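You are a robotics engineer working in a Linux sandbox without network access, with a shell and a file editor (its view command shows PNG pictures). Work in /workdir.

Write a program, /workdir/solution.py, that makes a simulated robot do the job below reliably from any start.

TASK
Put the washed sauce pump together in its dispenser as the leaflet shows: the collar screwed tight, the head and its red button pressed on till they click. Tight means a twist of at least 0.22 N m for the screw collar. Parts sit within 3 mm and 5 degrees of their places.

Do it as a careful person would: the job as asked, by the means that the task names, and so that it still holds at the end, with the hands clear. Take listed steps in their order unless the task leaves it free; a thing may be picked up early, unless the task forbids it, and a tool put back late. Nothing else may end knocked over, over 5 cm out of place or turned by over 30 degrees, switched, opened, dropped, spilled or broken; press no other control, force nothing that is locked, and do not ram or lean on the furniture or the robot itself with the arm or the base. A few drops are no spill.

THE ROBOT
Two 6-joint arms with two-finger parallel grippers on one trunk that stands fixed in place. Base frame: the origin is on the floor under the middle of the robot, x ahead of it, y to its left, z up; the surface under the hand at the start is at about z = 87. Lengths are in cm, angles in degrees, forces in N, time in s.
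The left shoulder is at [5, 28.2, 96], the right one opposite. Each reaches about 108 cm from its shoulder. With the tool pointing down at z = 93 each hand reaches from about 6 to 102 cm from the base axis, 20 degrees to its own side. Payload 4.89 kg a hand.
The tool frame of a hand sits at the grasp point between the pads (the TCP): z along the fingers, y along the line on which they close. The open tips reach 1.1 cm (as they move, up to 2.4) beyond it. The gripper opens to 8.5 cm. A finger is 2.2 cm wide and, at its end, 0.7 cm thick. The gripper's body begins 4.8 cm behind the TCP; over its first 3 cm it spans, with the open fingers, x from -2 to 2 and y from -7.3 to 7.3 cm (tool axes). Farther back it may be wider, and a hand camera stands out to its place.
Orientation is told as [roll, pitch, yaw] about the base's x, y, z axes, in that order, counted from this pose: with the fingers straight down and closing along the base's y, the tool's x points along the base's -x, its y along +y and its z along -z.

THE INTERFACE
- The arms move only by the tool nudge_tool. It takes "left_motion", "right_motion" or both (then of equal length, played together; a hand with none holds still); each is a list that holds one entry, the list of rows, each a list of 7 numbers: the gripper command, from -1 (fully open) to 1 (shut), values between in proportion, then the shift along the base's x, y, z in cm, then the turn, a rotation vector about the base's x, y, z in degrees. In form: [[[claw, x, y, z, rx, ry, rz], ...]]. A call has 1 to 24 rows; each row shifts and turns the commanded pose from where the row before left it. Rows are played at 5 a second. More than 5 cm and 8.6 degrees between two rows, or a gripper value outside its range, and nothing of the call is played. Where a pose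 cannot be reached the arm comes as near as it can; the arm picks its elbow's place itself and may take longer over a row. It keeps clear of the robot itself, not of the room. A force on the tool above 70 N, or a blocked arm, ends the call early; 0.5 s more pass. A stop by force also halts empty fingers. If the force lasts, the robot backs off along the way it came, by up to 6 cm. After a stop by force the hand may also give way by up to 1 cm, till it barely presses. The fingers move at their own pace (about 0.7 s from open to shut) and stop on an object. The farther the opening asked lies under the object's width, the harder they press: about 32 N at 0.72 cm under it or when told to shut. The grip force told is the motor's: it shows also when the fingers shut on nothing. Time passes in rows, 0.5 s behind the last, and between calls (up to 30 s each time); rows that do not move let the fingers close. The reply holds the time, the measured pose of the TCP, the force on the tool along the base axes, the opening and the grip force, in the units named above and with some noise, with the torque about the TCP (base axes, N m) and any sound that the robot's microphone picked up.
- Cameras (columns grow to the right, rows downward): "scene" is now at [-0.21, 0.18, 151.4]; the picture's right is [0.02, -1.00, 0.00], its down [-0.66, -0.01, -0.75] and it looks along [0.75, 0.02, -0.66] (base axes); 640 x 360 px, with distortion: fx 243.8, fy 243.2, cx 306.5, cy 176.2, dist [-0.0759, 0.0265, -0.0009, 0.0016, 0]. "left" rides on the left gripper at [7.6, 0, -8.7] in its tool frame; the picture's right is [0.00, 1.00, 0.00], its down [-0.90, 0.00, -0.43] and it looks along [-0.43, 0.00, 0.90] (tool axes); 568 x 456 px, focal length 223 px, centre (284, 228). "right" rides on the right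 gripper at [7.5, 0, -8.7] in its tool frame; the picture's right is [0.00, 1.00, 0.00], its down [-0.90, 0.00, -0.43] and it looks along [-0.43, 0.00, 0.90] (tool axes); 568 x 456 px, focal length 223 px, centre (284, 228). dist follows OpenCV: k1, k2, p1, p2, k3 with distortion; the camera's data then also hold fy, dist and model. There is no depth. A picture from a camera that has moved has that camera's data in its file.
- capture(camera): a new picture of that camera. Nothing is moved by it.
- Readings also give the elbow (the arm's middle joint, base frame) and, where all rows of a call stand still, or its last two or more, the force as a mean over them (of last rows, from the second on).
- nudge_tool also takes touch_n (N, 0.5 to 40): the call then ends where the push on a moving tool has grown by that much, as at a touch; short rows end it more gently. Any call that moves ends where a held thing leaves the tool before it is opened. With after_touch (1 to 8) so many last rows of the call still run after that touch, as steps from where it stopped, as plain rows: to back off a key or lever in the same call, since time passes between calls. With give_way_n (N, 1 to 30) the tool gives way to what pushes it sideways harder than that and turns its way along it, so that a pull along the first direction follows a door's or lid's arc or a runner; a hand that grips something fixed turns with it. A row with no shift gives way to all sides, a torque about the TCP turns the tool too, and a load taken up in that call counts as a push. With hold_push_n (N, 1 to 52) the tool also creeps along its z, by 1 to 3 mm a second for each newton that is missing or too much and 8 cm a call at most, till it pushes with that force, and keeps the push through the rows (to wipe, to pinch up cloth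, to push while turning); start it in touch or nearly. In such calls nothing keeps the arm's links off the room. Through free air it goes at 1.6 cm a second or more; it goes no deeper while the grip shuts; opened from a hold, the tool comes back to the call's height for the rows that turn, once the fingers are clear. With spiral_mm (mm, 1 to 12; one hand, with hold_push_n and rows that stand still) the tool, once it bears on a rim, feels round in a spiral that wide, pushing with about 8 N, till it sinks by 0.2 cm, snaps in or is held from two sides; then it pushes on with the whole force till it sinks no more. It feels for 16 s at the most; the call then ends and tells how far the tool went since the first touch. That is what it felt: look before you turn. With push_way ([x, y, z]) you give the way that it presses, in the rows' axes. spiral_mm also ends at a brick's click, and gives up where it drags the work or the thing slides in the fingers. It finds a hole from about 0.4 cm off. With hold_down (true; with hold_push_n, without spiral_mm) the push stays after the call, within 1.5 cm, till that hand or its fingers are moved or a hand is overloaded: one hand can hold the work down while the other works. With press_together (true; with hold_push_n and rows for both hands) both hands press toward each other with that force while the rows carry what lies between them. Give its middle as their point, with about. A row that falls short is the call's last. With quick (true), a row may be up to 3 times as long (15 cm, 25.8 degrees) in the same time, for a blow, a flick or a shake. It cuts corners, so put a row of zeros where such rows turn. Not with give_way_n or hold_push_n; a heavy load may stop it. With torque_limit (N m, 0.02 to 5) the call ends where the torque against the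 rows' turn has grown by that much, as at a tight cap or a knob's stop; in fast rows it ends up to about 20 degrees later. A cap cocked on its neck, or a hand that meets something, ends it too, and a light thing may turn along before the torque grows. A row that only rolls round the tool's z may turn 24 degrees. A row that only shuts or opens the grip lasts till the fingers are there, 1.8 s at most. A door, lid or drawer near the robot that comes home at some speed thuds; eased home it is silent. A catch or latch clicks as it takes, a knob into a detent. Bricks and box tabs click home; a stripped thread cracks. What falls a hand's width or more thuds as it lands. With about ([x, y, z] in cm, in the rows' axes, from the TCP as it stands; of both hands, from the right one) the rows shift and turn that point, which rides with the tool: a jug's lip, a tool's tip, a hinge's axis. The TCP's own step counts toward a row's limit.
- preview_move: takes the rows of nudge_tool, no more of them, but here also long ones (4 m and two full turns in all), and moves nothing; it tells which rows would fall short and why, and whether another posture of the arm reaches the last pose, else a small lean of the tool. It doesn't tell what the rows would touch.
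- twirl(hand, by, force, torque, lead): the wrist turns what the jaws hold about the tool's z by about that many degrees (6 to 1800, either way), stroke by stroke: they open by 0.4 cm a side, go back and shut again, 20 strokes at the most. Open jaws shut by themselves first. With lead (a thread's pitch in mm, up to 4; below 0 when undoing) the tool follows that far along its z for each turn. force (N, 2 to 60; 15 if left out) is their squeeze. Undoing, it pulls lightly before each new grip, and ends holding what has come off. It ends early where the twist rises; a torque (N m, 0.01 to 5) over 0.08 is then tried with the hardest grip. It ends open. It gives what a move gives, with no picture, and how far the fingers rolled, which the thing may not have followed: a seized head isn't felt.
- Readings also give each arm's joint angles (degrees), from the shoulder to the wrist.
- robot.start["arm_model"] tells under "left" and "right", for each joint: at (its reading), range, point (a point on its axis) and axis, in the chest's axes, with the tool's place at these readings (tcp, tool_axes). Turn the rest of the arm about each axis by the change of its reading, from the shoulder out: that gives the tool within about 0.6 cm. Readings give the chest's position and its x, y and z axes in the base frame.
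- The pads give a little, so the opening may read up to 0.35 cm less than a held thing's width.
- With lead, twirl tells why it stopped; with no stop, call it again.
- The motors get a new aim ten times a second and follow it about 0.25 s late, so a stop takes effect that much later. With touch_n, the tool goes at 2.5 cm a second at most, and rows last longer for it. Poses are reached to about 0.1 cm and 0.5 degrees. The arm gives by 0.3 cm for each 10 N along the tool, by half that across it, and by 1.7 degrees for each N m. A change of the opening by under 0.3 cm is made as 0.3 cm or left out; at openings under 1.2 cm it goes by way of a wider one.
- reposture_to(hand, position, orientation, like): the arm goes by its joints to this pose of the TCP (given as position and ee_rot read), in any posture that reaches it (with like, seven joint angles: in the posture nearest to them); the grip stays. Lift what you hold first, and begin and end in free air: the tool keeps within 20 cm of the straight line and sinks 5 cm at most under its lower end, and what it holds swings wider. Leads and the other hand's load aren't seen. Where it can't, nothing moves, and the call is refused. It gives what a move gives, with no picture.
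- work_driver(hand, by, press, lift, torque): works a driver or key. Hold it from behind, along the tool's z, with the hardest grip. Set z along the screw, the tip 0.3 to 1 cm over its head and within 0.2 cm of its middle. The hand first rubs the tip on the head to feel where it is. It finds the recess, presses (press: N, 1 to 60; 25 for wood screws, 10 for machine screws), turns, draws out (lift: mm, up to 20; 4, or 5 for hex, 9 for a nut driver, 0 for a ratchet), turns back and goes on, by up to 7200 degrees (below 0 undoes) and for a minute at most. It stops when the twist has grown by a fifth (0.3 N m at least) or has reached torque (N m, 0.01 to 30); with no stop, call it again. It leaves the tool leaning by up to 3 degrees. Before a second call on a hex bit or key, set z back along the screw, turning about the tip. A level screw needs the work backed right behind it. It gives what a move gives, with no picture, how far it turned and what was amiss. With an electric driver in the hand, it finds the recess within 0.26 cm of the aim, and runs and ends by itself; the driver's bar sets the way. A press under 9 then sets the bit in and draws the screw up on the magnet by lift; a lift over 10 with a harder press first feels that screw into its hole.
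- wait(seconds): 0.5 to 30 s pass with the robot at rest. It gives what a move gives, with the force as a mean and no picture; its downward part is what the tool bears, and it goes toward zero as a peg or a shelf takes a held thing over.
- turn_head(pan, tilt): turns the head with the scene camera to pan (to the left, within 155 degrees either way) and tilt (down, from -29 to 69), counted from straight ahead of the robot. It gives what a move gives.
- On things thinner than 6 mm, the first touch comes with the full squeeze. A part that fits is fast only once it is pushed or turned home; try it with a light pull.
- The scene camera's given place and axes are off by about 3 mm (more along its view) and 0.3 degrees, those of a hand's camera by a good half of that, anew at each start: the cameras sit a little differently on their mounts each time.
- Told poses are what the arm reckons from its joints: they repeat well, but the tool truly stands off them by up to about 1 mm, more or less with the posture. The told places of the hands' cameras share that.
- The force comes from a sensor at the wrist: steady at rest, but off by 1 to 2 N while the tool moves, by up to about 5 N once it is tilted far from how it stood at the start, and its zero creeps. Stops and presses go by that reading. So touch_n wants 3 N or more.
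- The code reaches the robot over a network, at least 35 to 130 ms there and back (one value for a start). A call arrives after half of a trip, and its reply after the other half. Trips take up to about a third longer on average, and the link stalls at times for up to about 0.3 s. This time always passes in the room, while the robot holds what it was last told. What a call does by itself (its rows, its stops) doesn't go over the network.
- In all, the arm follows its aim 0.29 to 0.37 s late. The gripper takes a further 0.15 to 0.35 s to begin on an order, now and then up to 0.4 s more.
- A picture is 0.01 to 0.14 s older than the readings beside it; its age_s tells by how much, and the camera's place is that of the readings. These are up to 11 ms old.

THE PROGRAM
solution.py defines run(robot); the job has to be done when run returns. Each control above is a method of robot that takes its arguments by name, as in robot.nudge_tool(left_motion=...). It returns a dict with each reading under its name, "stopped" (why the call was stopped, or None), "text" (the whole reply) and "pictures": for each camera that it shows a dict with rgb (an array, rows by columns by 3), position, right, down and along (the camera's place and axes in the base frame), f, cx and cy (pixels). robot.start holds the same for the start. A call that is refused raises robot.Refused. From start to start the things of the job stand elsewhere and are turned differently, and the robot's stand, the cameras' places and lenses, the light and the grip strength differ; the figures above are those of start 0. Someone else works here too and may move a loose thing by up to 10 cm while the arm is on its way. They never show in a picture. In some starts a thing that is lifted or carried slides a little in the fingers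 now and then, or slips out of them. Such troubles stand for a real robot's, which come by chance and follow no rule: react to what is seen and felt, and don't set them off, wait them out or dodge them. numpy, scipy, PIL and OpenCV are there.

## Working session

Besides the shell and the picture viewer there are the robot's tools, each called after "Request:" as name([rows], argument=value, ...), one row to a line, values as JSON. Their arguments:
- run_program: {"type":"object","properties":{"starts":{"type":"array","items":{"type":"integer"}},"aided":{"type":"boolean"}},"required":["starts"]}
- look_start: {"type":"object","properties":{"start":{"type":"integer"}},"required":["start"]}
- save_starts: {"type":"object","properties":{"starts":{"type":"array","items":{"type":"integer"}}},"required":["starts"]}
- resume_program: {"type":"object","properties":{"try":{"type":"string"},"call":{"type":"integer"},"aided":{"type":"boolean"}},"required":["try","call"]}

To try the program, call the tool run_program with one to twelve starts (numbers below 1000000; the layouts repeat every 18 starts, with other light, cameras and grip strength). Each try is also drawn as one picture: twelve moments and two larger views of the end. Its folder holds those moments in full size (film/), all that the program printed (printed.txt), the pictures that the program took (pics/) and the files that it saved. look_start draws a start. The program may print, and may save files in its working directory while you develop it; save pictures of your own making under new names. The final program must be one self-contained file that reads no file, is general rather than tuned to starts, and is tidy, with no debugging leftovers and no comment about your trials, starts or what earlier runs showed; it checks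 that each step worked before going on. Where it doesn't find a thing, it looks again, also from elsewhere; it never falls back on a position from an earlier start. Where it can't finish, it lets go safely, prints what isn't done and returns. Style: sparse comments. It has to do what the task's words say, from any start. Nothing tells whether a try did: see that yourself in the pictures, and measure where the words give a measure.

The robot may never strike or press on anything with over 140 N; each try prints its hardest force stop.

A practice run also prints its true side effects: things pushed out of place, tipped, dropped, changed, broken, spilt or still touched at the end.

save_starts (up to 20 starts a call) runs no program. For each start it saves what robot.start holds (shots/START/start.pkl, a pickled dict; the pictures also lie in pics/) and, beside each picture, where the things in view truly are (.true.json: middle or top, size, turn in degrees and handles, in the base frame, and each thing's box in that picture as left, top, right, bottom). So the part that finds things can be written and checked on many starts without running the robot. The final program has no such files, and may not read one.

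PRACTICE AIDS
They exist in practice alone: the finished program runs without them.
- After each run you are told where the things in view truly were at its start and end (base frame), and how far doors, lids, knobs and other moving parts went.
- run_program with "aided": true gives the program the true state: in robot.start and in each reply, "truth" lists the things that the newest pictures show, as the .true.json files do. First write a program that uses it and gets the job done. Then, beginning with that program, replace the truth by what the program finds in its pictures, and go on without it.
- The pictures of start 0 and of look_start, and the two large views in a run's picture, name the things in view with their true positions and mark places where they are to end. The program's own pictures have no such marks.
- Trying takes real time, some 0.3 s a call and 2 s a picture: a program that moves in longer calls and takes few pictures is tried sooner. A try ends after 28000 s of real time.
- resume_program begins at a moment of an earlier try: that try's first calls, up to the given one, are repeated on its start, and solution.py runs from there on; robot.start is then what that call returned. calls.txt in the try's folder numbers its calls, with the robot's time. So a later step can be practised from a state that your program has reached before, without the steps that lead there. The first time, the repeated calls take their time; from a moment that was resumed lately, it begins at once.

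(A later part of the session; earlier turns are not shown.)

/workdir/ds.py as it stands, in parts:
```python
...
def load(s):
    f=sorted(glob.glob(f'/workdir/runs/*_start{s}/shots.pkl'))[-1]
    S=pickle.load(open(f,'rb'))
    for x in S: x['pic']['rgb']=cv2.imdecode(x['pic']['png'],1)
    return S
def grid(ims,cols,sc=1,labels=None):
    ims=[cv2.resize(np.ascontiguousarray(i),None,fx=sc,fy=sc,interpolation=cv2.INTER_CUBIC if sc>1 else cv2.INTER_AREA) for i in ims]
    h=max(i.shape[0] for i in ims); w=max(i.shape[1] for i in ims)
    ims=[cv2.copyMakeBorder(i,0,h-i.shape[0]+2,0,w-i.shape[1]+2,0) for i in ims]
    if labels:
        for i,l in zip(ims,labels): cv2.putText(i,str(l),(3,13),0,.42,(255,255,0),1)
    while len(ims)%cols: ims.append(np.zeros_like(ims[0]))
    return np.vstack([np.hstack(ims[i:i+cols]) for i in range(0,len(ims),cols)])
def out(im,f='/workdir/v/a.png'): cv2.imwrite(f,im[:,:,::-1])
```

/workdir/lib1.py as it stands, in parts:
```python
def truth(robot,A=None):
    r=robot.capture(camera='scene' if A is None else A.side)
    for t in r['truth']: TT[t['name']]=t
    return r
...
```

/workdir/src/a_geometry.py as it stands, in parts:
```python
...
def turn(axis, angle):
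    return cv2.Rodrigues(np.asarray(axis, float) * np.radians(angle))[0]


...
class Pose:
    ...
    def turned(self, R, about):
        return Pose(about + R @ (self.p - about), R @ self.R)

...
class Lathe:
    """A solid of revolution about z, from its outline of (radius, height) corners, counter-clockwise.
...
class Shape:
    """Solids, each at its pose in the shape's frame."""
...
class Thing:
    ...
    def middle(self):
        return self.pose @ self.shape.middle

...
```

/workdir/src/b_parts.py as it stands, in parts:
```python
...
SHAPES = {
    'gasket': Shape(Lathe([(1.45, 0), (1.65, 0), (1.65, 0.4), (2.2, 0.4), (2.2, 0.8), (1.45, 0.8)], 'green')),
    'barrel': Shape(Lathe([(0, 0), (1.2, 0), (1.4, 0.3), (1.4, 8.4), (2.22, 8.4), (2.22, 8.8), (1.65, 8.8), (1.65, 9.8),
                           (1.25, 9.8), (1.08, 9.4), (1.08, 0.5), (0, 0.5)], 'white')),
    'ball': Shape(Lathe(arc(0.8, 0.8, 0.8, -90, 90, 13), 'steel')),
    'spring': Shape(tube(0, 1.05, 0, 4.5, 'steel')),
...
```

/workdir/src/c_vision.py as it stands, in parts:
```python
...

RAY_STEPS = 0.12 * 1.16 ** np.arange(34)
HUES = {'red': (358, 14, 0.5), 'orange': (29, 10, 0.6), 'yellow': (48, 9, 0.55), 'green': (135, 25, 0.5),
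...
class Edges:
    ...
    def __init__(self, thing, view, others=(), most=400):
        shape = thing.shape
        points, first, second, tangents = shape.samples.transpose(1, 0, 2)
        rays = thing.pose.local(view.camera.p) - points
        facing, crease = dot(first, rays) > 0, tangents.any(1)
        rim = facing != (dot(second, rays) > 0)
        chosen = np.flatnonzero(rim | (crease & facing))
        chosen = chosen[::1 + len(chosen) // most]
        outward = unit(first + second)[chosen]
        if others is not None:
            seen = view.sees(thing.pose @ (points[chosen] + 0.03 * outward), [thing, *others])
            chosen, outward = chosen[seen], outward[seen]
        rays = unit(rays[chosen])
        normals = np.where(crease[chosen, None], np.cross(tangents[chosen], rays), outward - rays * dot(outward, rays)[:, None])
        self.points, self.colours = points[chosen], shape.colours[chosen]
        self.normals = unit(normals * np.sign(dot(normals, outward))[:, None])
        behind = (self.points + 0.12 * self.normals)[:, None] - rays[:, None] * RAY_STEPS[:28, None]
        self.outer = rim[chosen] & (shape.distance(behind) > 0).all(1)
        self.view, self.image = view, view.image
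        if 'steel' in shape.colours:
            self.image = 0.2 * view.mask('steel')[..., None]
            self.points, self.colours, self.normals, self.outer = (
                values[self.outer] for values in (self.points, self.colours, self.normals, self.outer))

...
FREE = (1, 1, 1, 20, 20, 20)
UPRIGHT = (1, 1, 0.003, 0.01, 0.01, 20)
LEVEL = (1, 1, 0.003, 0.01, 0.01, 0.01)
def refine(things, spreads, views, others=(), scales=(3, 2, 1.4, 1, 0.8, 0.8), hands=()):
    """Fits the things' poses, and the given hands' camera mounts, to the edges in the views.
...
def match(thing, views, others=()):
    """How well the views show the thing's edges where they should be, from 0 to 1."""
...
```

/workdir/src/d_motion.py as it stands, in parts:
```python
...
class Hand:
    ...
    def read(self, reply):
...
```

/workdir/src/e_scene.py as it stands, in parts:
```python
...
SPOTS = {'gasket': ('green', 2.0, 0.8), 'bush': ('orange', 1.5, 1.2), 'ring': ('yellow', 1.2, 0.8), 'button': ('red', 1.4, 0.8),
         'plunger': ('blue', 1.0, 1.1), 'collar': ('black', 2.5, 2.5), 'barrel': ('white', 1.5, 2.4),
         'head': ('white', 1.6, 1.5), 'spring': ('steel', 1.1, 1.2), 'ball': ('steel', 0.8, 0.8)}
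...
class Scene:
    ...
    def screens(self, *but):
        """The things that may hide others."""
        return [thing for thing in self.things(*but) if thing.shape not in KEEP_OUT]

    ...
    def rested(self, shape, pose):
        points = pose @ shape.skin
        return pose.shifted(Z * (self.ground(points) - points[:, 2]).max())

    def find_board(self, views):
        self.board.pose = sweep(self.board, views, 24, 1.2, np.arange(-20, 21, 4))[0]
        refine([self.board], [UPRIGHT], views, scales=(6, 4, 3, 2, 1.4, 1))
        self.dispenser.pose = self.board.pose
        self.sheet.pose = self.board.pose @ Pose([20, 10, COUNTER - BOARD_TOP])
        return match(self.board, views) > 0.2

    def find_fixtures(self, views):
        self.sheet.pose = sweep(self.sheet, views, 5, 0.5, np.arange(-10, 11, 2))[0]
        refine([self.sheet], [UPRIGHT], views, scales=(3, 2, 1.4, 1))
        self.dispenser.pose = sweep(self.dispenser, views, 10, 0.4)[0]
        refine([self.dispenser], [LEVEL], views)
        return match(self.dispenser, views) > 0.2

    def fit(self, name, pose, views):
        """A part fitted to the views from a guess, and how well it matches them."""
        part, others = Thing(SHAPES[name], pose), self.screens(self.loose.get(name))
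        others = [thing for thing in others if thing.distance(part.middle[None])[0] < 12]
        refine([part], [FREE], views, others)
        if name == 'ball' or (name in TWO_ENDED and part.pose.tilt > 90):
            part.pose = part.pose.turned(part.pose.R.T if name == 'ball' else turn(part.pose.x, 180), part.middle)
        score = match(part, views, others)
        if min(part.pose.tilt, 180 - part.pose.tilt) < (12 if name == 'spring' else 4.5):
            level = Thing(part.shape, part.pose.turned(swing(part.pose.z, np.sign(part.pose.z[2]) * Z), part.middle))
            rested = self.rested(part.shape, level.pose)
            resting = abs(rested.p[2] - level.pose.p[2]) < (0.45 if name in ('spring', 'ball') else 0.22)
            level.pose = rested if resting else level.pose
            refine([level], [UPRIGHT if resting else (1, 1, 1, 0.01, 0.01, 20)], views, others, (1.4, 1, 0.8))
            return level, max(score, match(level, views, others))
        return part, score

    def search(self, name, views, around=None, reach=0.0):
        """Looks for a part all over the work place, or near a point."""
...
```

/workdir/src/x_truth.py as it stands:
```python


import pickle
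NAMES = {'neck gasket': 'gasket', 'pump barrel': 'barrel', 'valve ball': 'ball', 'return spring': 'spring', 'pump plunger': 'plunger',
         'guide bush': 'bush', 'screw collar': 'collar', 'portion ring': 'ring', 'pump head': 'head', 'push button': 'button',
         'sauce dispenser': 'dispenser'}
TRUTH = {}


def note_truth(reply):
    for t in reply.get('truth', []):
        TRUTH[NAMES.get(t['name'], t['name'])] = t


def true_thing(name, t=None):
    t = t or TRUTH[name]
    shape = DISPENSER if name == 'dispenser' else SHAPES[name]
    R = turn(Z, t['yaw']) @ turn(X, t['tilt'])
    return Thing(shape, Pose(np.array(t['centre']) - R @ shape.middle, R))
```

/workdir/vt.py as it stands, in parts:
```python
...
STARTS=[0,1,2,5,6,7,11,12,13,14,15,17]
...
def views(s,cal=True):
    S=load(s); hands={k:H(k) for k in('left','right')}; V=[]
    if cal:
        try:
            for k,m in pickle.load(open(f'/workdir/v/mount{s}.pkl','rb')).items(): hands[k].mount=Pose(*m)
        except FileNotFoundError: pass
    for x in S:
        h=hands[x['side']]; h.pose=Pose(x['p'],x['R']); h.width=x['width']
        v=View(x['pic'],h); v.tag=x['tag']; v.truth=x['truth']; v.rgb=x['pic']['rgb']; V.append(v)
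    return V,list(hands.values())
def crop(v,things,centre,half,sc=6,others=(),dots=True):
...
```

View /workdir/v/a.png

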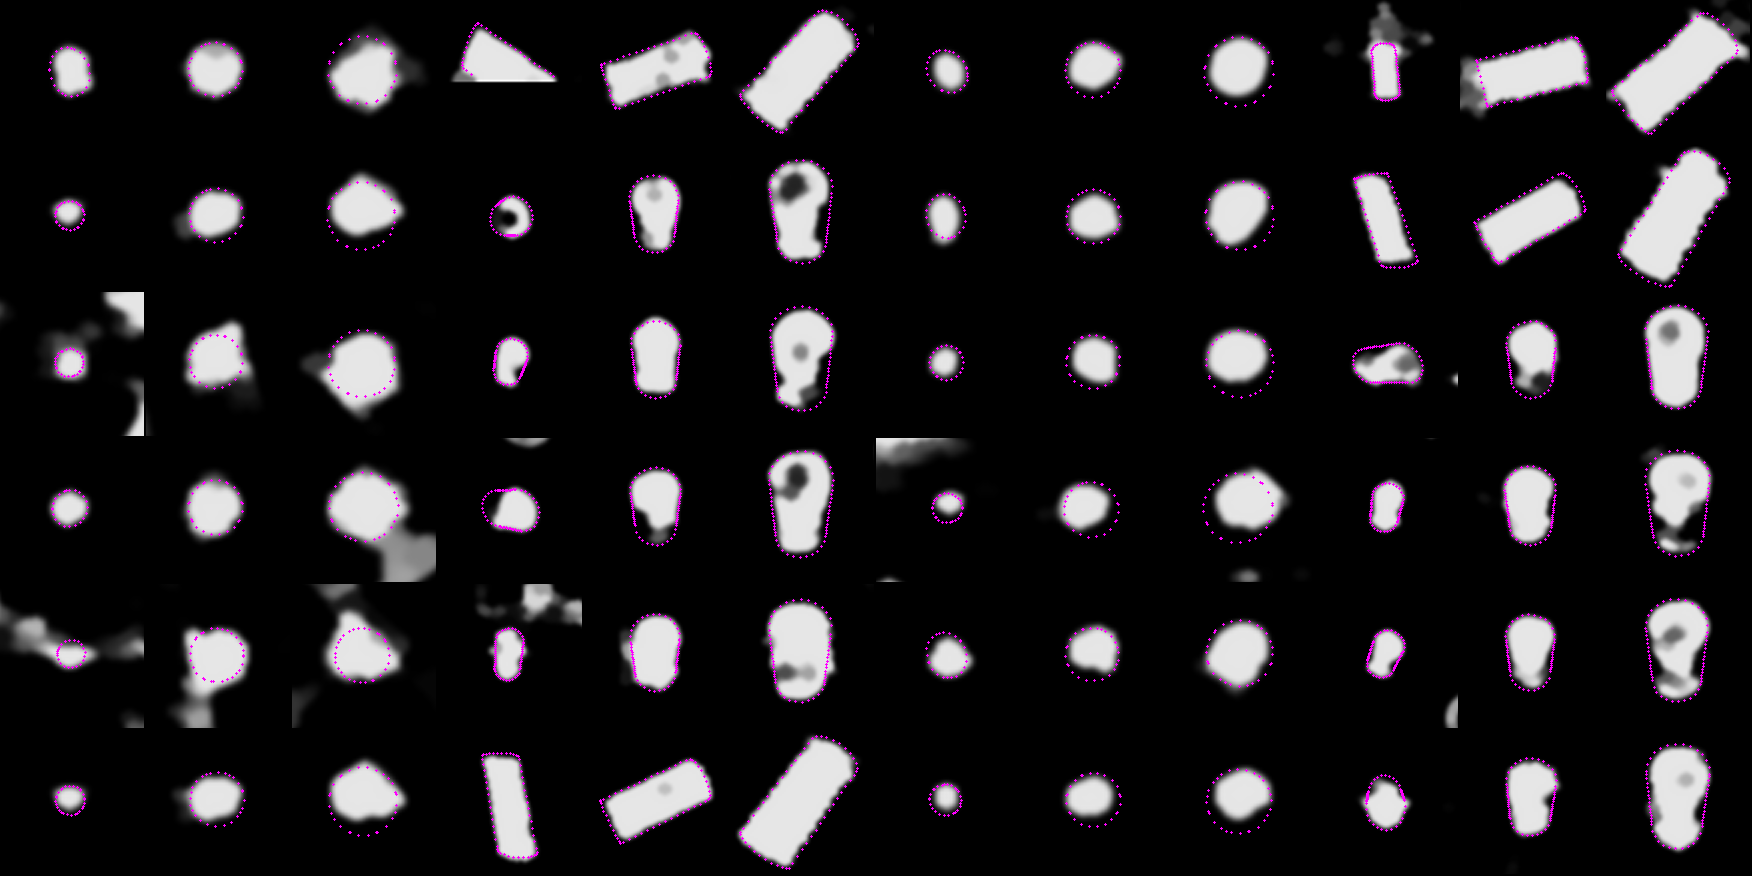

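```bash
cd /workdir && python3 - <<'E'
e=open('src/e_scene.py').read()
e=e.replace('''    def fit(self, name, pose, views):''','''    def calibrate(self, views, hands):
        """Fits the cameras' mounts to the things that stand flat at a known height."""
        flat = [part for name, part in self.loose.items() if SPOTS[name][0] != 'steel' and name != 'button' and part.pose.tilt < 0.5
                and abs(self.rested(part.shape, part.pose).p[2] - part.pose.p[2]) < 0.02]
        others = self.screens(self.board, self.dispenser, *flat)
        refine([self.dispenser, self.board, *flat], [LEVEL] + [UPRIGHT] * (1 + len(flat)), views, others, hands=hands)

    def fit(self, name, pose, views):''')
open('src/e_scene.py','w').write(e)
E
cat > t8.py <<'E'
import vt
from vt import *
E={n:[] for n in SPOTS}
for s in ([int(a) for a in sys.argv[1].split(',')] if len(sys.argv)>1 else STARTS):
    V,hands=views(s,False); S=[v for v in V if v.tag=='survey']; T=V[17].truth
    sc=Scene(); sc.find_board([V[4],V[13]]); ok=sc.find_fixtures(S)
    refine([sc.board,sc.dispenser],[UPRIGHT,LEVEL],S,hands=hands)
    for n in SPOTS:
        p,score=sc.search(n,S); sc.loose[n]=p
    m0=[h.mount.p for h in hands]
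    t0=time.time(); sc.calibrate(V[:18],hands)
    old=pickle.load(open(f'v/mount{s}.pkl','rb'))
    print(s,'mount change',*[h.mount.p-m for h,m in zip(hands,m0)],'vs old',*[h.mount.p-old[h.side][0] for h in hands],round(time.time()-t0,1))
    o=[]
    for n in SPOTS:
        near=[v for v in V if v.tag==n]
        if near[-1].truth[n]['centre']!=T[n]['centre']: continue
        p,score=sc.fit(n,sc.loose[n].pose,near)
        tt=T[n]['tilt']; e=p.middle-T[n]['centre']; E[n].append(e)
        o.append(f"{n[:4]} {score:.2f} {e[0]:.2f},{e[1]:.2f},{e[2]:.2f} t{p.pose.tilt:.0f}/{tt:.0f}")
    print('   ','|'.join(o).replace('0.','.'))
    pickle.dump(dict(mount={h.side:(h.mount.p,h.mount.R) for h in hands},loose={n:(p.pose.p,p.pose.R) for n,p in sc.loose.items()},
      fix=[(t.pose.p,t.pose.R) for t in (sc.board,sc.dispenser,sc.sheet)]),open(f'v/scene{s}.pkl','wb'))
for n,e in E.items(): print(n,np.mean(e,0),np.std(e,0))
E
python3 t8.py
```

```text
0 mount change [ 0.04 -0.07  0.02] [-0.03 -0.07  0.07] vs old [-0.01  0.04 -0.  ] [-0.    0.02 -0.03] 0.9
    gask .57 .02,-.08,.04 t0/0|bush .56 .05,.01,.01 t6/0|ring .66 .10,.05,.00 t0/0|butt .66 .01,-.10,.15 t5/0|plun .60 .03,.01,.00 t0/0|coll .27 .06,-.00,-.05 t180/0|barr .64 .01,-.08,.00 t0/0|head .71 -.02,-.05,.05 t31/29|spri .39 -.06,.03,-.12 t89/90|ball .43 .01,-.08,-.03 t0/0
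1 mount change [ 0.   -0.02  0.04] [-0.04 -0.03  0.02] vs old [-0.01  0.03  0.  ] [-0.02 -0.   -0.01] 1.0
    gask .36 .07,-.02,.41 t172/0|bush .61 -.07,.03,-.00 t0/0|ring .54 .26,.04,-.60 t9/0|plun .61 -.05,.03,.00 t0/0|coll .25 -.04,.03,-.05 t180/0|barr .68 .00,-.01,.00 t0/0|head .79 -.07,.10,.01 t0/0|spri .41 -.07,.02,-.08 t87/90|ball .27 -.03,-.02,-.03 t0/0
2 mount change [-0.07 -0.02  0.02] [-0.04  0.04  0.03] vs old [-0.01 -0.06  0.  ] [-0.02  0.05 -0.07] 0.9
    gask .44 -.06,.05,.45 t180/0|bush .58 .06,-.06,.00 t0/0|ring .60 .75,-.18,-1.48 t26/0|butt .71 -.01,.01,.08 t25/28|plun .56 .05,-.07,.00 t0/0|coll .28 .06,-.06,-.05 t180/0|barr .68 -.03,.05,.00 t0/0|head .74 .03,-.02,.10 t0/0|spri .42 -.02,.02,.05 t0/0|ball .33 .07,-.02,-.03 t0/0
5 mount change [-0.03 -0.04  0.04] [-0.04 -0.02  0.03] vs old [-0.01  0.02 -0.03] [ 0.02  0.01 -0.04] 0.8
    gask .46 .10,.06,.43 t180/0|bush .63 -.04,.10,-.00 t180/180|ring .69 .05,.07,.00 t0/0|butt .67 .02,.06,.16 t5/0|plun .60 .04,.08,.00 t0/0|coll .28 .05,.07,-.05 t180/0|barr .71 .09,.08,.01 t0/0|head .78 .02,.13,.04 t0/0|spri .39 .22,.08,-.07 t87/90|ball .35 .08,.03,-.03 t0/0
6 mount change [ 0.06 -0.01  0.02] [-0.02 -0.01  0.03] vs old [-0.04  0.02  0.05] [ 0.02  0.05 -0.07] 1.0
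    gask .61 -.05,-.12,.01 t0/0|bush .61 .03,.02,-.06 t54/52|ring .64 .08,.01,.02 t30/29|butt .58 -.11,-.12,-.11 t180/0|plun .61 .03,-.02,.00 t0/0|coll .32 -.07,-.16,-.05 t180/0|barr .66 -.04,-.12,.00 t0/0|head .69 .04,.02,.05 t0/0|spri .39 -.01,-.15,.05 t0/0|ball .39 -.05,-.14,-.03 t0/0
7 mount change [-0.01  0.03  0.03] [-0.04  0.01  0.04] vs old [0.01 0.01 0.  ] [-0.01  0.01  0.  ] 1.3
    gask .47 -.05,.03,.41 t180/0|bush .56 -.02,-.00,.00 t0/0|ring .76 -.09,.02,.00 t38/36|butt .70 -.06,-.01,.08 t24/28|plun .63 -.02,-.01,.00 t0/0|coll .64 .02,.00,-.05 t0/0|barr .71 .00,.02,.00 t0/0|head .73 -.03,-.06,.05 t0/0|spri .45 -.07,.03,.05 t0/0|ball .30 -.02,.05,-.03 t0/0
11 mount change [ 0.02 -0.02  0.07] [-0.03 -0.03  0.03] vs old [ 0.    0.01 -0.  ] [ 0.01 -0.   -0.02] 1.1
    gask .62 .04,.02,.05 t0/0|bush .62 .01,.27,-.04 t13/0|ring .69 .01,.10,-.00 t0/0|butt .62 .04,.05,.19 t8/0|plun .58 -.01,.05,.00 t0/0|coll .26 -.01,.05,-.05 t180/0|barr .63 .03,.01,.00 t0/0|head .74 -.03,.13,.01 t6/6|spri .36 .04,.06,.05 t0/0|ball .46 .05,.01,-.03 t0/0
12 mount change [-0.   -0.03  0.03] [ 0.01 -0.01  0.03] vs old [-0.    0.04  0.01] [ 0.01  0.   -0.02] 1.1
    gask .47 .04,-.08,.39 t180/0|bush .58 .05,-.00,.00 t0/0|ring .70 .11,-.03,.00 t0/0|butt .70 .09,-.09,-.01 t0/0|plun .61 .05,.01,.00 t0/0|coll .51 .17,-.11,-.24 t11/15|barr .70 .07,-.09,.00 t0/0|head .69 .08,-.09,.05 t0/0|spri .37 .04,-.16,.05 t0/0|ball .32 .25,-.14,-.03 t0/0
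13 mount change [0.01 0.02 0.01] [-0.    0.14  0.09] vs old [ 0.01 -0.02 -0.03] [-0.01  0.04 -0.  ] 1.0
    gask .63 -.03,.04,.04 t0/0|bush .64 -.01,-.09,.00 t0/0|ring .68 .04,-.13,.00 t0/0|butt .61 -.05,.04,-.11 t180/0|plun .59 .00,-.10,.00 t0/0|coll .30 .01,-.08,-.05 t180/0|barr .67 -.03,.06,.00 t0/0|head .73 -.06,-.08,.12 t0/0|spri .37 .01,.02,.05 t0/0|ball .34 -.08,.12,-.03 t0/142
14 mount change [-0.03  0.04  0.03] [0.02 0.05 0.06] vs old [ 0.01  0.02 -0.02] [ 0.01  0.01 -0.01] 1.0
    gask .44 .02,-.05,.43 t180/0|bush .63 .06,-.18,.00 t0/0|ring .68 -.01,-.11,.00 t0/0|butt .68 -.02,-.07,.17 t5/0|plun .61 -.02,-.16,.00 t0/0|coll .31 .00,-.13,-.05 t180/0|barr .64 .01,-.04,.00 t0/0|head .76 -.08,-.16,-.08 t7/7|spri .25 .00,-.06,.05 t0/0|ball .40 -.06,-.07,-.03 t0/0
15 mount change [-0.03 -0.01  0.01] [0.02 0.11 0.09] vs old [-0.02 -0.05 -0.04] [-0.    0.05 -0.02] 1.1
    gask .43 -.10,.05,.45 t180/0|ring .64 -.11,-.10,.00 t0/0|butt .65 -.10,.02,.15 t7/0|plun .57 -.07,-.12,.00 t0/0|coll .30 -.07,-.10,-.05 t180/0|barr .60 -.09,.06,.00 t0/0|head .74 -.07,-.17,.05 t0/0|spri .47 -.06,.04,.01 t89/90|ball .32 .04,.01,-.03 t0/0
17 mount change [ 0.05 -0.03  0.07] [0.   0.01 0.01] vs old [0.01 0.02 0.03] [-0.    0.01  0.01] 1.5
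    gask .44 .05,-.02,.40 t180/0|bush .62 -.03,.04,-.10 t0/0|ring .75 -.05,.04,.00 t0/0|butt .69 .03,-.02,.19 t0/0|plun .65 -.04,.04,.00 t0/0|coll .48 -.03,.01,-.05 t0/0|barr .71 .06,-.04,.00 t0/0|head .74 -.02,.09,.05 t0/0|spri .37 .06,-.03,.05 t0/0|ball .26 .07,-.09,-.03 t0/0
gasket [ 0.01 -0.01  0.29] [0.06 0.06 0.18]
bush [ 0.01  0.01 -0.02] [0.04 0.11 0.03]
ring [ 0.09 -0.02 -0.17] [0.22 0.09 0.43]
button [-0.01 -0.02  0.08] [0.06 0.06 0.11]
plunger [-0.   -0.02  0.  ] [0.04 0.07 0.  ]
collar [ 0.01 -0.04 -0.06] [0.06 0.07 0.05]
barrel [ 0.01 -0.01  0.  ] [0.05 0.06 0.  ]
head [-0.02 -0.01  0.04] [0.05 0.1  0.05]
spring [ 0.01 -0.01  0.01] [0.08 0.07 0.06]
ball [ 0.03 -0.03 -0.03] [0.09 0.07 0.  ]
```

```bash
cd /workdir && cat > t9.py <<'E'
from vt import *
ims=[]
for s,n in((5,'button'),(11,'button'),(2,'button'),(5,'collar')):
    V,hands=views(s); T=V[17].truth
    t=true_thing(n,T[n])
    near=[v for v in V if v.tag==n]
    if n=='button' and s==2:
        sc=pickle.load(open(f'v/scene{s}.pkl','rb')); t.pose=Pose(*sc['loose'][n])
    for v in near[1:]:
        if n=='collar': v.rgb=np.clip(v.rgb.astype(float)*2.5,0,255).astype(np.uint8)
        h,k=(32,4) if n=='button' else (64,2)
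        ims.append(crop(v,[t],t.middle,h,k,dots=False)); ims.append(crop(v,[t],t.middle,h,k))
out(grid(ims,6))
E
python3 t9.py
```

```text
(no output)
```

View /workdir/v/a.png

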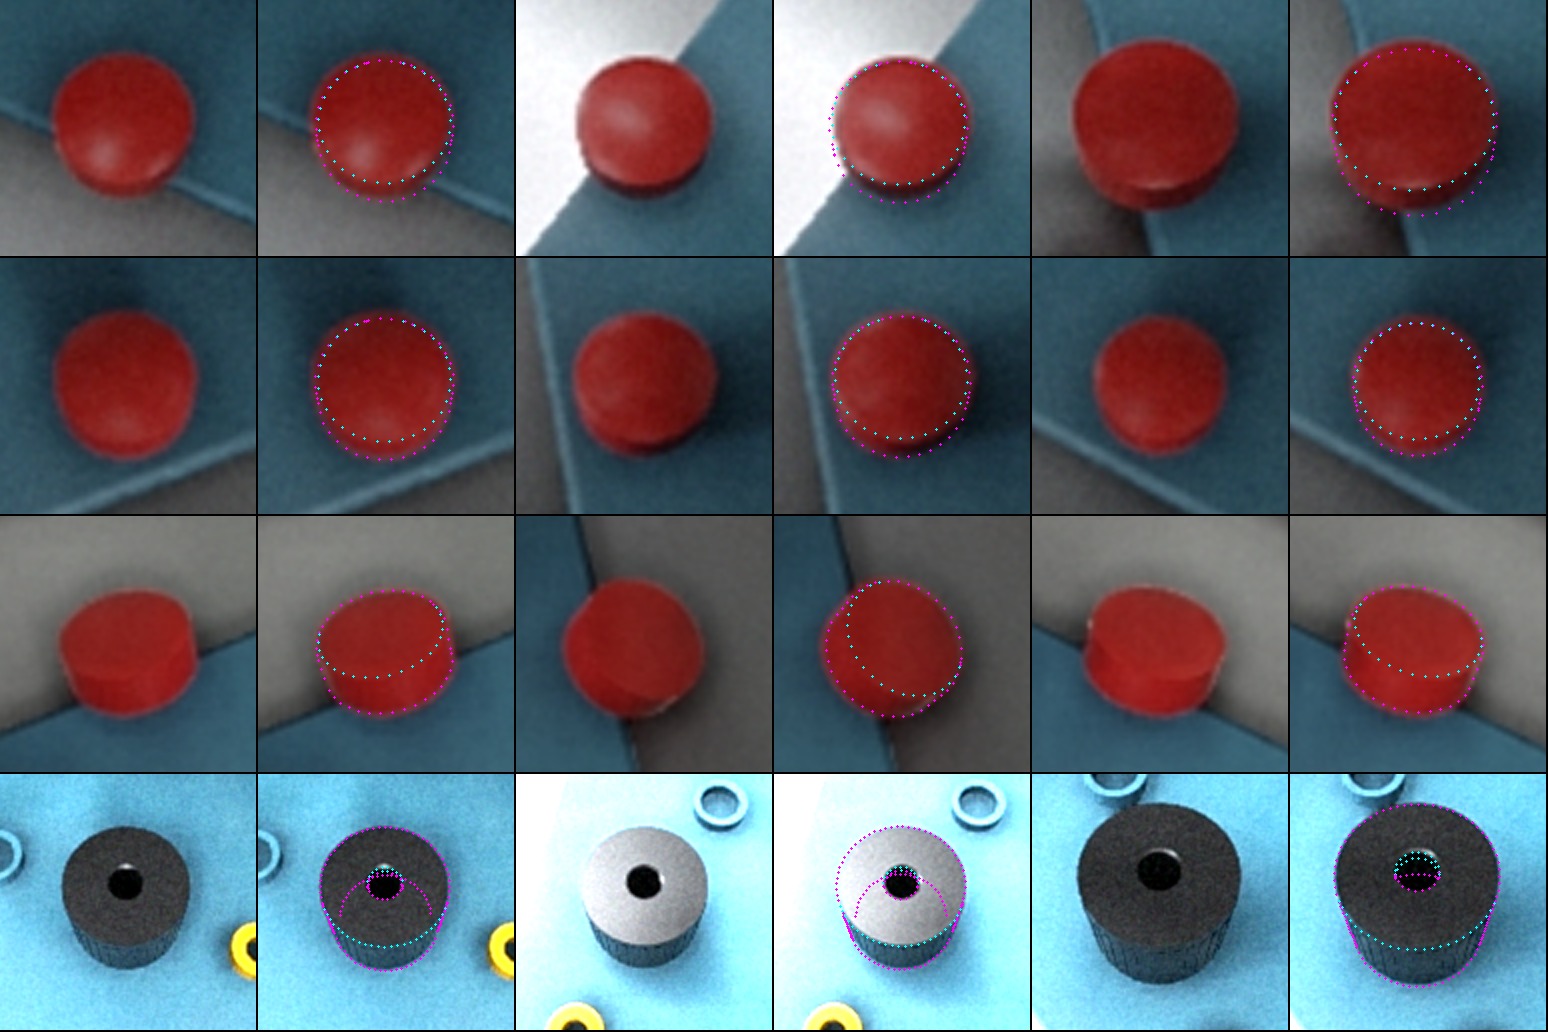

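```bash
cd /workdir && python3 - <<'E'
c=open('src/c_vision.py').read()
c=c.replace("RAY_STEPS = 0.12 * 1.16 ** np.arange(34)","RAY_STEPS = np.concatenate([np.geomspace(0.12, 1.7, 14), np.arange(2, 7, 0.3), np.geomspace(7, 17, 8)])").replace("RAY_STEPS[:28, None]","RAY_STEPS[:31, None]")
open('src/c_vision.py','w').write(c)
E
cat >> vt.py <<'E'
def scene(s):
    V,hands=views(s,False); D=pickle.load(open(f'/workdir/v/scene{s}.pkl','rb')); sc=Scene()
    for h in hands: h.mount=Pose(*D['mount'][h.side])
    for t,p in zip((sc.board,sc.dispenser,sc.sheet),D['fix']): t.pose=Pose(*p)
    sc.loose={n:Thing(SHAPES[n],Pose(*p)) for n,p in D['loose'].items()}
    return V,hands,sc
E
cat > t10.py <<'E'
from vt import *
D=[]
for s in (0,2,5,6,7,11,12,13,14,15,17):
    V,hands,sc=scene(s); D.append(([v for v in V if v.tag=='button'],sc,V[17].truth['button']))
for R0,R1,wall,top in((1.5,1.5,.9,1.4),(1.5,1.5,1.1,1.4),(1.45,1.5,1.1,1.4),(1.4,1.5,1.1,1.4),(1.45,1.5,1.0,1.4),(1.45,1.5,1.2,1.4),(1.35,1.5,1.1,1.4),(1.45,1.48,1.1,1.4)):
    h=top-wall
    sh=Shape(Lathe([(0.55,0),(R0,0),(R1,wall),(1.1,wall+.5*h),(.6,wall+.87*h),(0,top),(0,.7),(.55,.7)],'red'))
    res=[]
    for near,sc,t in D:
        p=Thing(sh,sc.loose['button'].pose)
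        if t['tilt']==0: p.pose=Pose([*t['centre'][:2],87.8])
        refine([p],[FREE],near)
        m=match(p,near)
        q=Thing(sh,p.pose.turned(turn(p.pose.x,180),p.middle)); refine([q],[FREE],near)
        res.append((m,match(q,near),p.middle[2]-t['centre'][2],abs(p.pose.tilt-t['tilt'])))
    res=np.array(res); print(R0,R1,wall,res.mean(0),res[:,3].max().round(1),(res[:,0]-res[:,1]).min().round(2))
E
python3 t10.py
```

```text
1.5 1.5 0.9 [0.77 0.57 0.15 0.94] 4.2 0.18
1.5 1.5 1.1 [0.77 0.57 0.01 0.95] 1.8 0.17
1.45 1.5 1.1 [ 0.78  0.54 -0.02  1.41] 2.8 0.2
1.4 1.5 1.1 [ 0.76  0.5  -0.04  2.51] 4.9 0.22
1.45 1.5 1.0 [0.78 0.54 0.06 1.74] 3.2 0.19
1.45 1.5 1.2 [ 0.78  0.54 -0.09  1.35] 2.6 0.2
1.35 1.5 1.1 [ 0.71  0.45 -0.05  3.36] 6.5 0.21
1.45 1.48 1.1 [0.76 0.54 0.01 1.38] 3.7 0.2
```

```bash
cd /workdir && sed -i "s/'button': Shape(Lathe(\[.*$/'button': Shape(Lathe([(0.55, 0), (1.48, 0), (1.5, 1.1), (1.1, 1.25), (0.6, 1.36), (0, 1.4), (0, 0.7), (0.55, 0.7)], 'red')),/" src/b_parts.py && tail -n 75 runs/012_start9/printed.txt | cut -c1-210; ls runs/012_start9
```

```text
   truth portion ring [([56.1, 4.5, 102.9], -136.0, 0)]
   truth portion ring [([56.1, 4.5, 102.9], -136.0, 0)]
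{'name': 'pump head', 'centre': [47.9, -10.9, 89.3], 'size': [8.7, 3.4, 3.1], 'yaw': 84.0, 'tilt': 0, 'foot_top_z': [87.8, 90.9]} [ 47.62299957 -13.53548302  89.3       ]
head grip      t=311 p=[ 47.63 -13.54  90.78] rot=[-0.2, -0.4, 84.5] w=3.39 g=36 F=[-0.2 -0.4  0.6] T=[ 0.05 -0.02  0.02] 
   truth pump head [([47.9, -10.9, 89.4], 84.0, 1)]
head up        t=315 p=[ 47.66 -13.55 116.04] rot=[-0.2, -0.4, 84.5] w=3.39 g=37 F=[-0.3 -0.2  0.1] T=[ 0.04 -0.06  0.02] 
   truth pump head [([47.9, -10.9, 114.6], 84.0, 1)]
   truth pump head [([56.0, 1.9, 109.2], -90.0, 1)]
touch          t=325 p=[ 56.02   4.53 109.97] rot=[-0.2, 0.2, -89.7] w=3.39 g=37 F=[-0.1  0.1  0.9] T=[-0.02 -0.03  0.01] stopped in row 6 (right hand): the force on the tool changed by as much as was asked; th
p0             t=327 p=[ 56.02   4.53 109.94] rot=[-0.2, 0.2, -89.7] w=3.39 g=37 F=[0.  0.2 2.7] T=[-0.03 -0.03  0.01] 
     [('pump head', [56.0, 1.9, 108.5], -90.0, 1), ('pump plunger', [56.0, 4.6, 102.5], -91.0, 1)]
p1             t=328 p=[ 56.04   4.52 109.81] rot=[-0.1, 0.3, -89.7] w=3.39 g=36 F=[0.2 0.1 5.2] T=[-0.01  0.02  0.01] 
p2             t=329 p=[ 56.04   4.53 109.78] rot=[-0.1, 0.3, -89.7] w=3.39 g=37 F=[0.1 0.1 6.6] T=[-0.03  0.01  0.02] 
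p3             t=331 p=[ 56.06   4.56 109.75] rot=[-0.1, 0.3, -89.7] w=3.39 g=37 F=[-0.1 -0.1  8. ] T=[ 0.02 -0.01  0.02] 
     [('pump head', [56.1, 1.9, 108.3], -90.0, 1), ('pump plunger', [56.0, 4.6, 102.5], -91.0, 0)]
p4             t=332 p=[ 56.04   4.57 109.52] rot=[-0.1, 0.3, -89.7] w=3.39 g=37 F=[-0.1 -0.5  7.6] T=[ 0.07 -0.04  0.01] 
p5             t=333 p=[ 56.04   4.57 109.47] rot=[0.0, 0.3, -89.7] w=3.39 g=36 F=[-0.4 -0.3  9.9] T=[ 0.02 -0.04  0.01] 
p6             t=335 p=[ 56.     4.58 109.41] rot=[0.2, -0.1, -89.7] w=3.39 g=37 F=[-1.  -0.1 10.6] T=[-0.01 -0.15  0.02] 
     [('pump head', [56.0, 1.9, 108.0], -90.0, 1), ('pump plunger', [56.0, 4.6, 102.5], -91.0, 1)]
p7             t=336 p=[ 56.02   4.58 109.37] rot=[0.3, -0.1, -89.7] w=3.39 g=37 F=[-0.8 -0.3 13.9] T=[ 0.   -0.11  0.02] 
p8             t=337 p=[ 56.04   4.56 109.37] rot=[0.3, 0.0, -89.7] w=3.39 g=37 F=[-0.8 -0.5 16. ] T=[ 0.01 -0.08  0.03] 
p9             t=339 p=[ 56.07   4.56 109.33] rot=[0.3, 0.0, -89.7] w=3.39 g=37 F=[-1.2 -0.3 17.9] T=[-0.03 -0.12  0.03] 
     [('pump head', [56.1, 1.9, 107.9], -90.0, 1), ('pump plunger', [56.1, 4.6, 102.4], -91.0, 0)]
p10            t=340 p=[ 56.04   4.59 109.28] rot=[0.4, 0.0, -89.7] w=3.39 g=37 F=[-1.  -0.4 20. ] T=[-0.04 -0.1   0.01] 
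p11            t=341 p=[ 56.06   4.58 108.89] rot=[0.3, 0.0, -89.7] w=3.39 g=37 F=[-0.6 -0.5 15.7] T=[ 0.03 -0.06  0.03] heard: snap
p12            t=343 p=[ 55.98   4.59 108.88] rot=[0.5, 0.0, -89.7] w=3.39 g=37 F=[-0.4 -0.6 18.6] T=[ 0.01 -0.08  0.03] 
     [('pump head', [56.0, 2.0, 107.5], -90.0, 0), ('pump plunger', [56.0, 4.6, 102.4], -91.0, 0)]
p13            t=344 p=[ 56.01   4.6  108.88] rot=[0.4, 0.0, -89.7] w=3.39 g=37 F=[-1.  -0.8 20.7] T=[ 0.02 -0.03  0.03] 
p14            t=345 p=[ 56.05   4.62 108.69] rot=[0.4, 0.1, -89.7] w=3.39 g=36 F=[-1.4 -0.9 22. ] T=[ 0.03 -0.05  0.03] 
p15            t=346 p=[ 56.     4.58 108.57] rot=[0.4, 0.0, -89.7] w=3.39 g=37 F=[-0.5 -0.5 21.5] T=[0.04 0.   0.01] 
     [('pump head', [56.0, 1.9, 107.4], -90.0, 0), ('pump plunger', [56.0, 4.6, 102.4], -91.0, 0)]
p16            t=348 p=[ 56.03   4.6  108.42] rot=[0.4, 0.1, -89.7] w=3.39 g=37 F=[-0.2 -0.2 21.8] T=[0.01 0.05 0.03] 
p17            t=349 p=[ 56.04   4.6  108.27] rot=[0.4, 0.1, -89.7] w=3.39 g=37 F=[-0.6 -0.4 22. ] T=[0.   0.05 0.02] 
p18            t=350 p=[ 56.07   4.53 108.14] rot=[0.4, 0.1, -89.7] w=3.39 g=36 F=[-0.7 -0.3 22.3] T=[0.06 0.01 0.02] 
     [('pump head', [56.1, 1.9, 107.4], -90.0, 0), ('pump plunger', [56.1, 4.6, 102.4], -91.0, 0)]
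p19            t=352 p=[ 56.02   4.59 107.91] rot=[0.5, 0.1, -89.7] w=3.39 g=36 F=[-0.7 -0.3 20.3] T=[ 0.05 -0.09  0.01] 
p20            t=353 p=[ 56.04   4.63 107.79] rot=[0.4, 0.1, -89.7] w=3.39 g=37 F=[-0.9 -0.8 21. ] T=[ 0.03 -0.01  0.02] 
p21            t=354 p=[ 56.02   4.61 107.6 ] rot=[0.5, 0.1, -89.7] w=3.36 g=36 F=[ 0.  -0.4 21. ] T=[0.06 0.01 0.03] 
     [('pump head', [56.0, 2.0, 107.5], -91.0, 0), ('pump plunger', [56.0, 4.6, 102.4], -92.0, 1)]
p22            t=356 p=[ 56.04   4.54 107.46] rot=[0.4, 0.1, -89.7] w=3.36 g=36 F=[ 0.   0.2 21. ] T=[-0.03  0.03  0.03] 
p23            t=357 p=[ 56.05   4.61 107.25] rot=[0.4, 0.1, -89.7] w=3.36 g=35 F=[-0.9 -0.4 20.6] T=[ 0.05 -0.08  0.04] 
p24            t=358 p=[ 56.07   4.61 107.12] rot=[0.3, 0.0, -89.7] w=3.36 g=35 F=[-1.3 -0.5 20.6] T=[ 0.   -0.08  0.04] 
     [('pump head', [56.0, 2.0, 107.5], -91.0, 0), ('pump plunger', [56.1, 4.6, 102.4], -93.0, 1)]
back           t=360 p=[ 56.06   4.54 107.17] rot=[0.0, -0.2, -89.7] w=3.36 g=35 F=[ 0.2 -0.2  1.6] T=[ 0.06 -0.02  0.02] 
   truth pump head [([56.0, 1.9, 107.5], -91.0, 0)]
     [('pump head', [56.0, 1.9, 107.5], -91.0, 0), ('pump plunger', [56.1, 4.6, 102.5], -93.0, 0), ('portion ring', [56.0, 4.6, 102.9], -135.0, 0)]
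button grip    t=378 p=[48.94 17.07 90.46] rot=[0.0, 0.3, 0.0] w=3.01 g=37 F=[-0.5  0.1  1.2] T=[-0.01 -0.09  0.01] 
   truth push button [([48.9, 17.1, 88.5], 158.0, 0)]
button up      t=382 p=[ 48.87  17.17 116.03] rot=[0.0, 0.4, 0.0] w=3.01 g=37 F=[ 0.  -0.5  0.7] T=[ 0.07 -0.01  0.  ] 
   truth push button [([48.8, 17.2, 114.0], 158.0, 0)]
   truth push button [([56.0, 4.5, 110.4], 158.0, 1)]
touch          t=389 p=[ 56.02   4.44 111.14] rot=[0.4, 0.3, 0.0] w=3.01 g=37 F=[ 0.2 -0.4  2.5] T=[0.05 0.01 0.01] stopped in row 9 (left hand): the force on the tool changed by as much as was asked; the comma
p0             t=390 p=[ 56.03   4.44 111.13] rot=[0.4, 0.3, 0.0] w=3.01 g=36 F=[ 0.2 -0.5  3.7] T=[0.07 0.   0.01] 
     [('push button', [56.0, 4.5, 109.1], 158.0, 0), ('pump head', [56.0, 1.9, 107.5], -91.0, 0), ('pump plunger', [56.0, 4.5, 102.5], -93.0, 0)]
p1             t=392 p=[ 56.03   4.44 111.12] rot=[0.4, 0.2, 0.0] w=3.01 g=37 F=[ 0.1 -0.3  7.7] T=[0.07 0.01 0.01] 
p2             t=393 p=[ 56.03   4.43 111.11] rot=[0.3, 0.0, 0.0] w=3.01 g=37 F=[ 0.3 -0.2 10.2] T=[0.04 0.07 0.01] 
p3             t=394 p=[ 56.03   4.44 111.02] rot=[0.3, 0.0, 0.0] w=3.01 g=37 F=[ 0.   0.3 11.8] T=[ 0.01 -0.02  0.  ] heard: snap
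     [('push button', [56.0, 4.5, 109.0], 158.0, 1), ('pump head', [56.0, 1.8, 107.5], -91.0, 0), ('pump plunger', [56.0, 4.5, 102.5], -93.0, 0)]
p4             t=396 p=[ 56.04   4.43 111.02] rot=[0.3, -0.1, 0.0] w=3.01 g=37 F=[-0.3  0.  14.5] T=[0.08 0.04 0.  ] 
p5             t=397 p=[ 56.06   4.42 111.01] rot=[0.3, -0.1, 0.0] w=3.01 g=37 F=[-0.2  0.4 18.1] T=[0.03 0.03 0.  ] 
p6             t=398 p=[ 56.04   4.45 111.01] rot=[0.2, -0.2, 0.0] w=3.01 g=37 F=[-0.3  0.2 20.6] T=[ 0.03 -0.01  0.  ] 
     [('push button', [56.0, 4.5, 109.0], 158.0, 1), ('pump head', [56.0, 1.8, 107.5], -91.0, 1), ('pump plunger', [56.1, 4.5, 102.5], -93.0, 0)]
p7             t=400 p=[ 56.11   4.41 110.91] rot=[0.2, -0.4, 0.0] w=3.01 g=37 F=[-0.5  0.2 22.2] T=[ 0.06 -0.07 -0.02] 
p8             t=401 p=[ 56.04   4.42 110.81] rot=[0.2, -0.4, 0.0] w=2.94 g=37 F=[-0.2  0.4 21.5] T=[ 0.01 -0.03 -0.01] 
p9             t=402 p=[ 56.05   4.43 110.67] rot=[0.2, -0.4, 0.0] w=2.94 g=36 F=[ 0.2  0.  23. ] T=[ 0.05 -0.03  0.  ] 
     [('push button', [56.0, 4.5, 109.0], 161.0, 0), ('pump head', [56.0, 1.8, 107.4], -90.0, 0), ('pump plunger', [56.1, 4.5, 102.4], -92.0, 0)]
p10            t=404 p=[ 56.07   4.46 110.66] rot=[0.1, -0.5, 0.0] w=2.94 g=37 F=[ 0.1 -0.2 25.7] T=[ 0.   -0.02  0.  ] 
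p11            t=405 p=[ 56.03   4.43 110.65] rot=[0.1, -0.5, 0.0] w=2.94 g=37 F=[ 0.  -0.2 28. ] T=[ 0.07 -0.04  0.01] 
p12            t=406 p=[ 56.09   4.39 110.63] rot=[0.1, -0.6, 0.0] w=2.94 g=36 F=[-0.2  0.1 31.5] T=[ 0.06 -0.01  0.01] 
     [('push button', [56.1, 4.4, 109.0], 161.0, 0), ('pump head', [56.1, 1.8, 107.4], -90.0, 0), ('pump plunger', [56.1, 4.5, 102.4], -92.0, 0)]
p13            t=408 p=[ 56.06   4.45 110.62] rot=[0.1, -0.6, 0.0] w=2.94 g=37 F=[-0.1 -0.2 34. ] T=[ 0.03 -0.04  0.01] 
p14            t=409 p=[ 56.11   4.42 110.61] rot=[0.1, -0.6, 0.0] w=2.94 g=37 F=[-0.5 -0.2 36.4] T=[ 0.11 -0.02  0.01] 
back           t=410 p=[ 56.04   4.43 110.66] rot=[0.2, -0.4, 0.0] w=2.94 g=37 F=[ 0.1 -0.5 17.5] T=[ 0.05 -0.09  0.  ] 
   truth push button [([56.1, 4.5, 109.0], 161.0, 0)]
     [('push button', [56.1, 4.5, 109.0], 161.0, 0), ('pump head', [56.1, 1.8, 107.5], -90.0, 0), ('pump plunger', [56.1, 4.5, 102.5], -91.0, 0)]
bd.pkl
bd.png
bh.pkl
bh.png
button_grip.pkl
button_grip.png
button_up.pkl
button_up.png
calls.txt
film
film.png
hd.pkl
hd.png
head_grip.pkl
head_grip.png
head_up.pkl
head_up.png
hh.pkl
hh.png
pics
printed.txt
ring_done.pkl
ring_done.png
ring_down.pkl
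ring_down.png
ring_grip.pkl
ring_grip.png
ring_hover.pkl
ring_hover.png
ring_up.pkl
ring_up.png
solution.py
```

```bash
cd /workdir && python3 -c "
from vt import *
V,h,sc=scene(11)
ims=[crop(v,[sc.dispenser],sc.dispenser.middle+2*Z,90,2,dots=k%2==1) for k,v in enumerate([V[7],V[7],V[4],V[16]])]
import pickle
r=pickle.load(open('shots/10/start.pkl','rb')); ims.append(cv2.resize(r['pictures']['left']['rgb'][170:290,150:270][::-1,::-1],(360,360),interpolation=cv2.INTER_CUBIC))
out(grid(ims,5,.85))"
```

```text
(no output)
```

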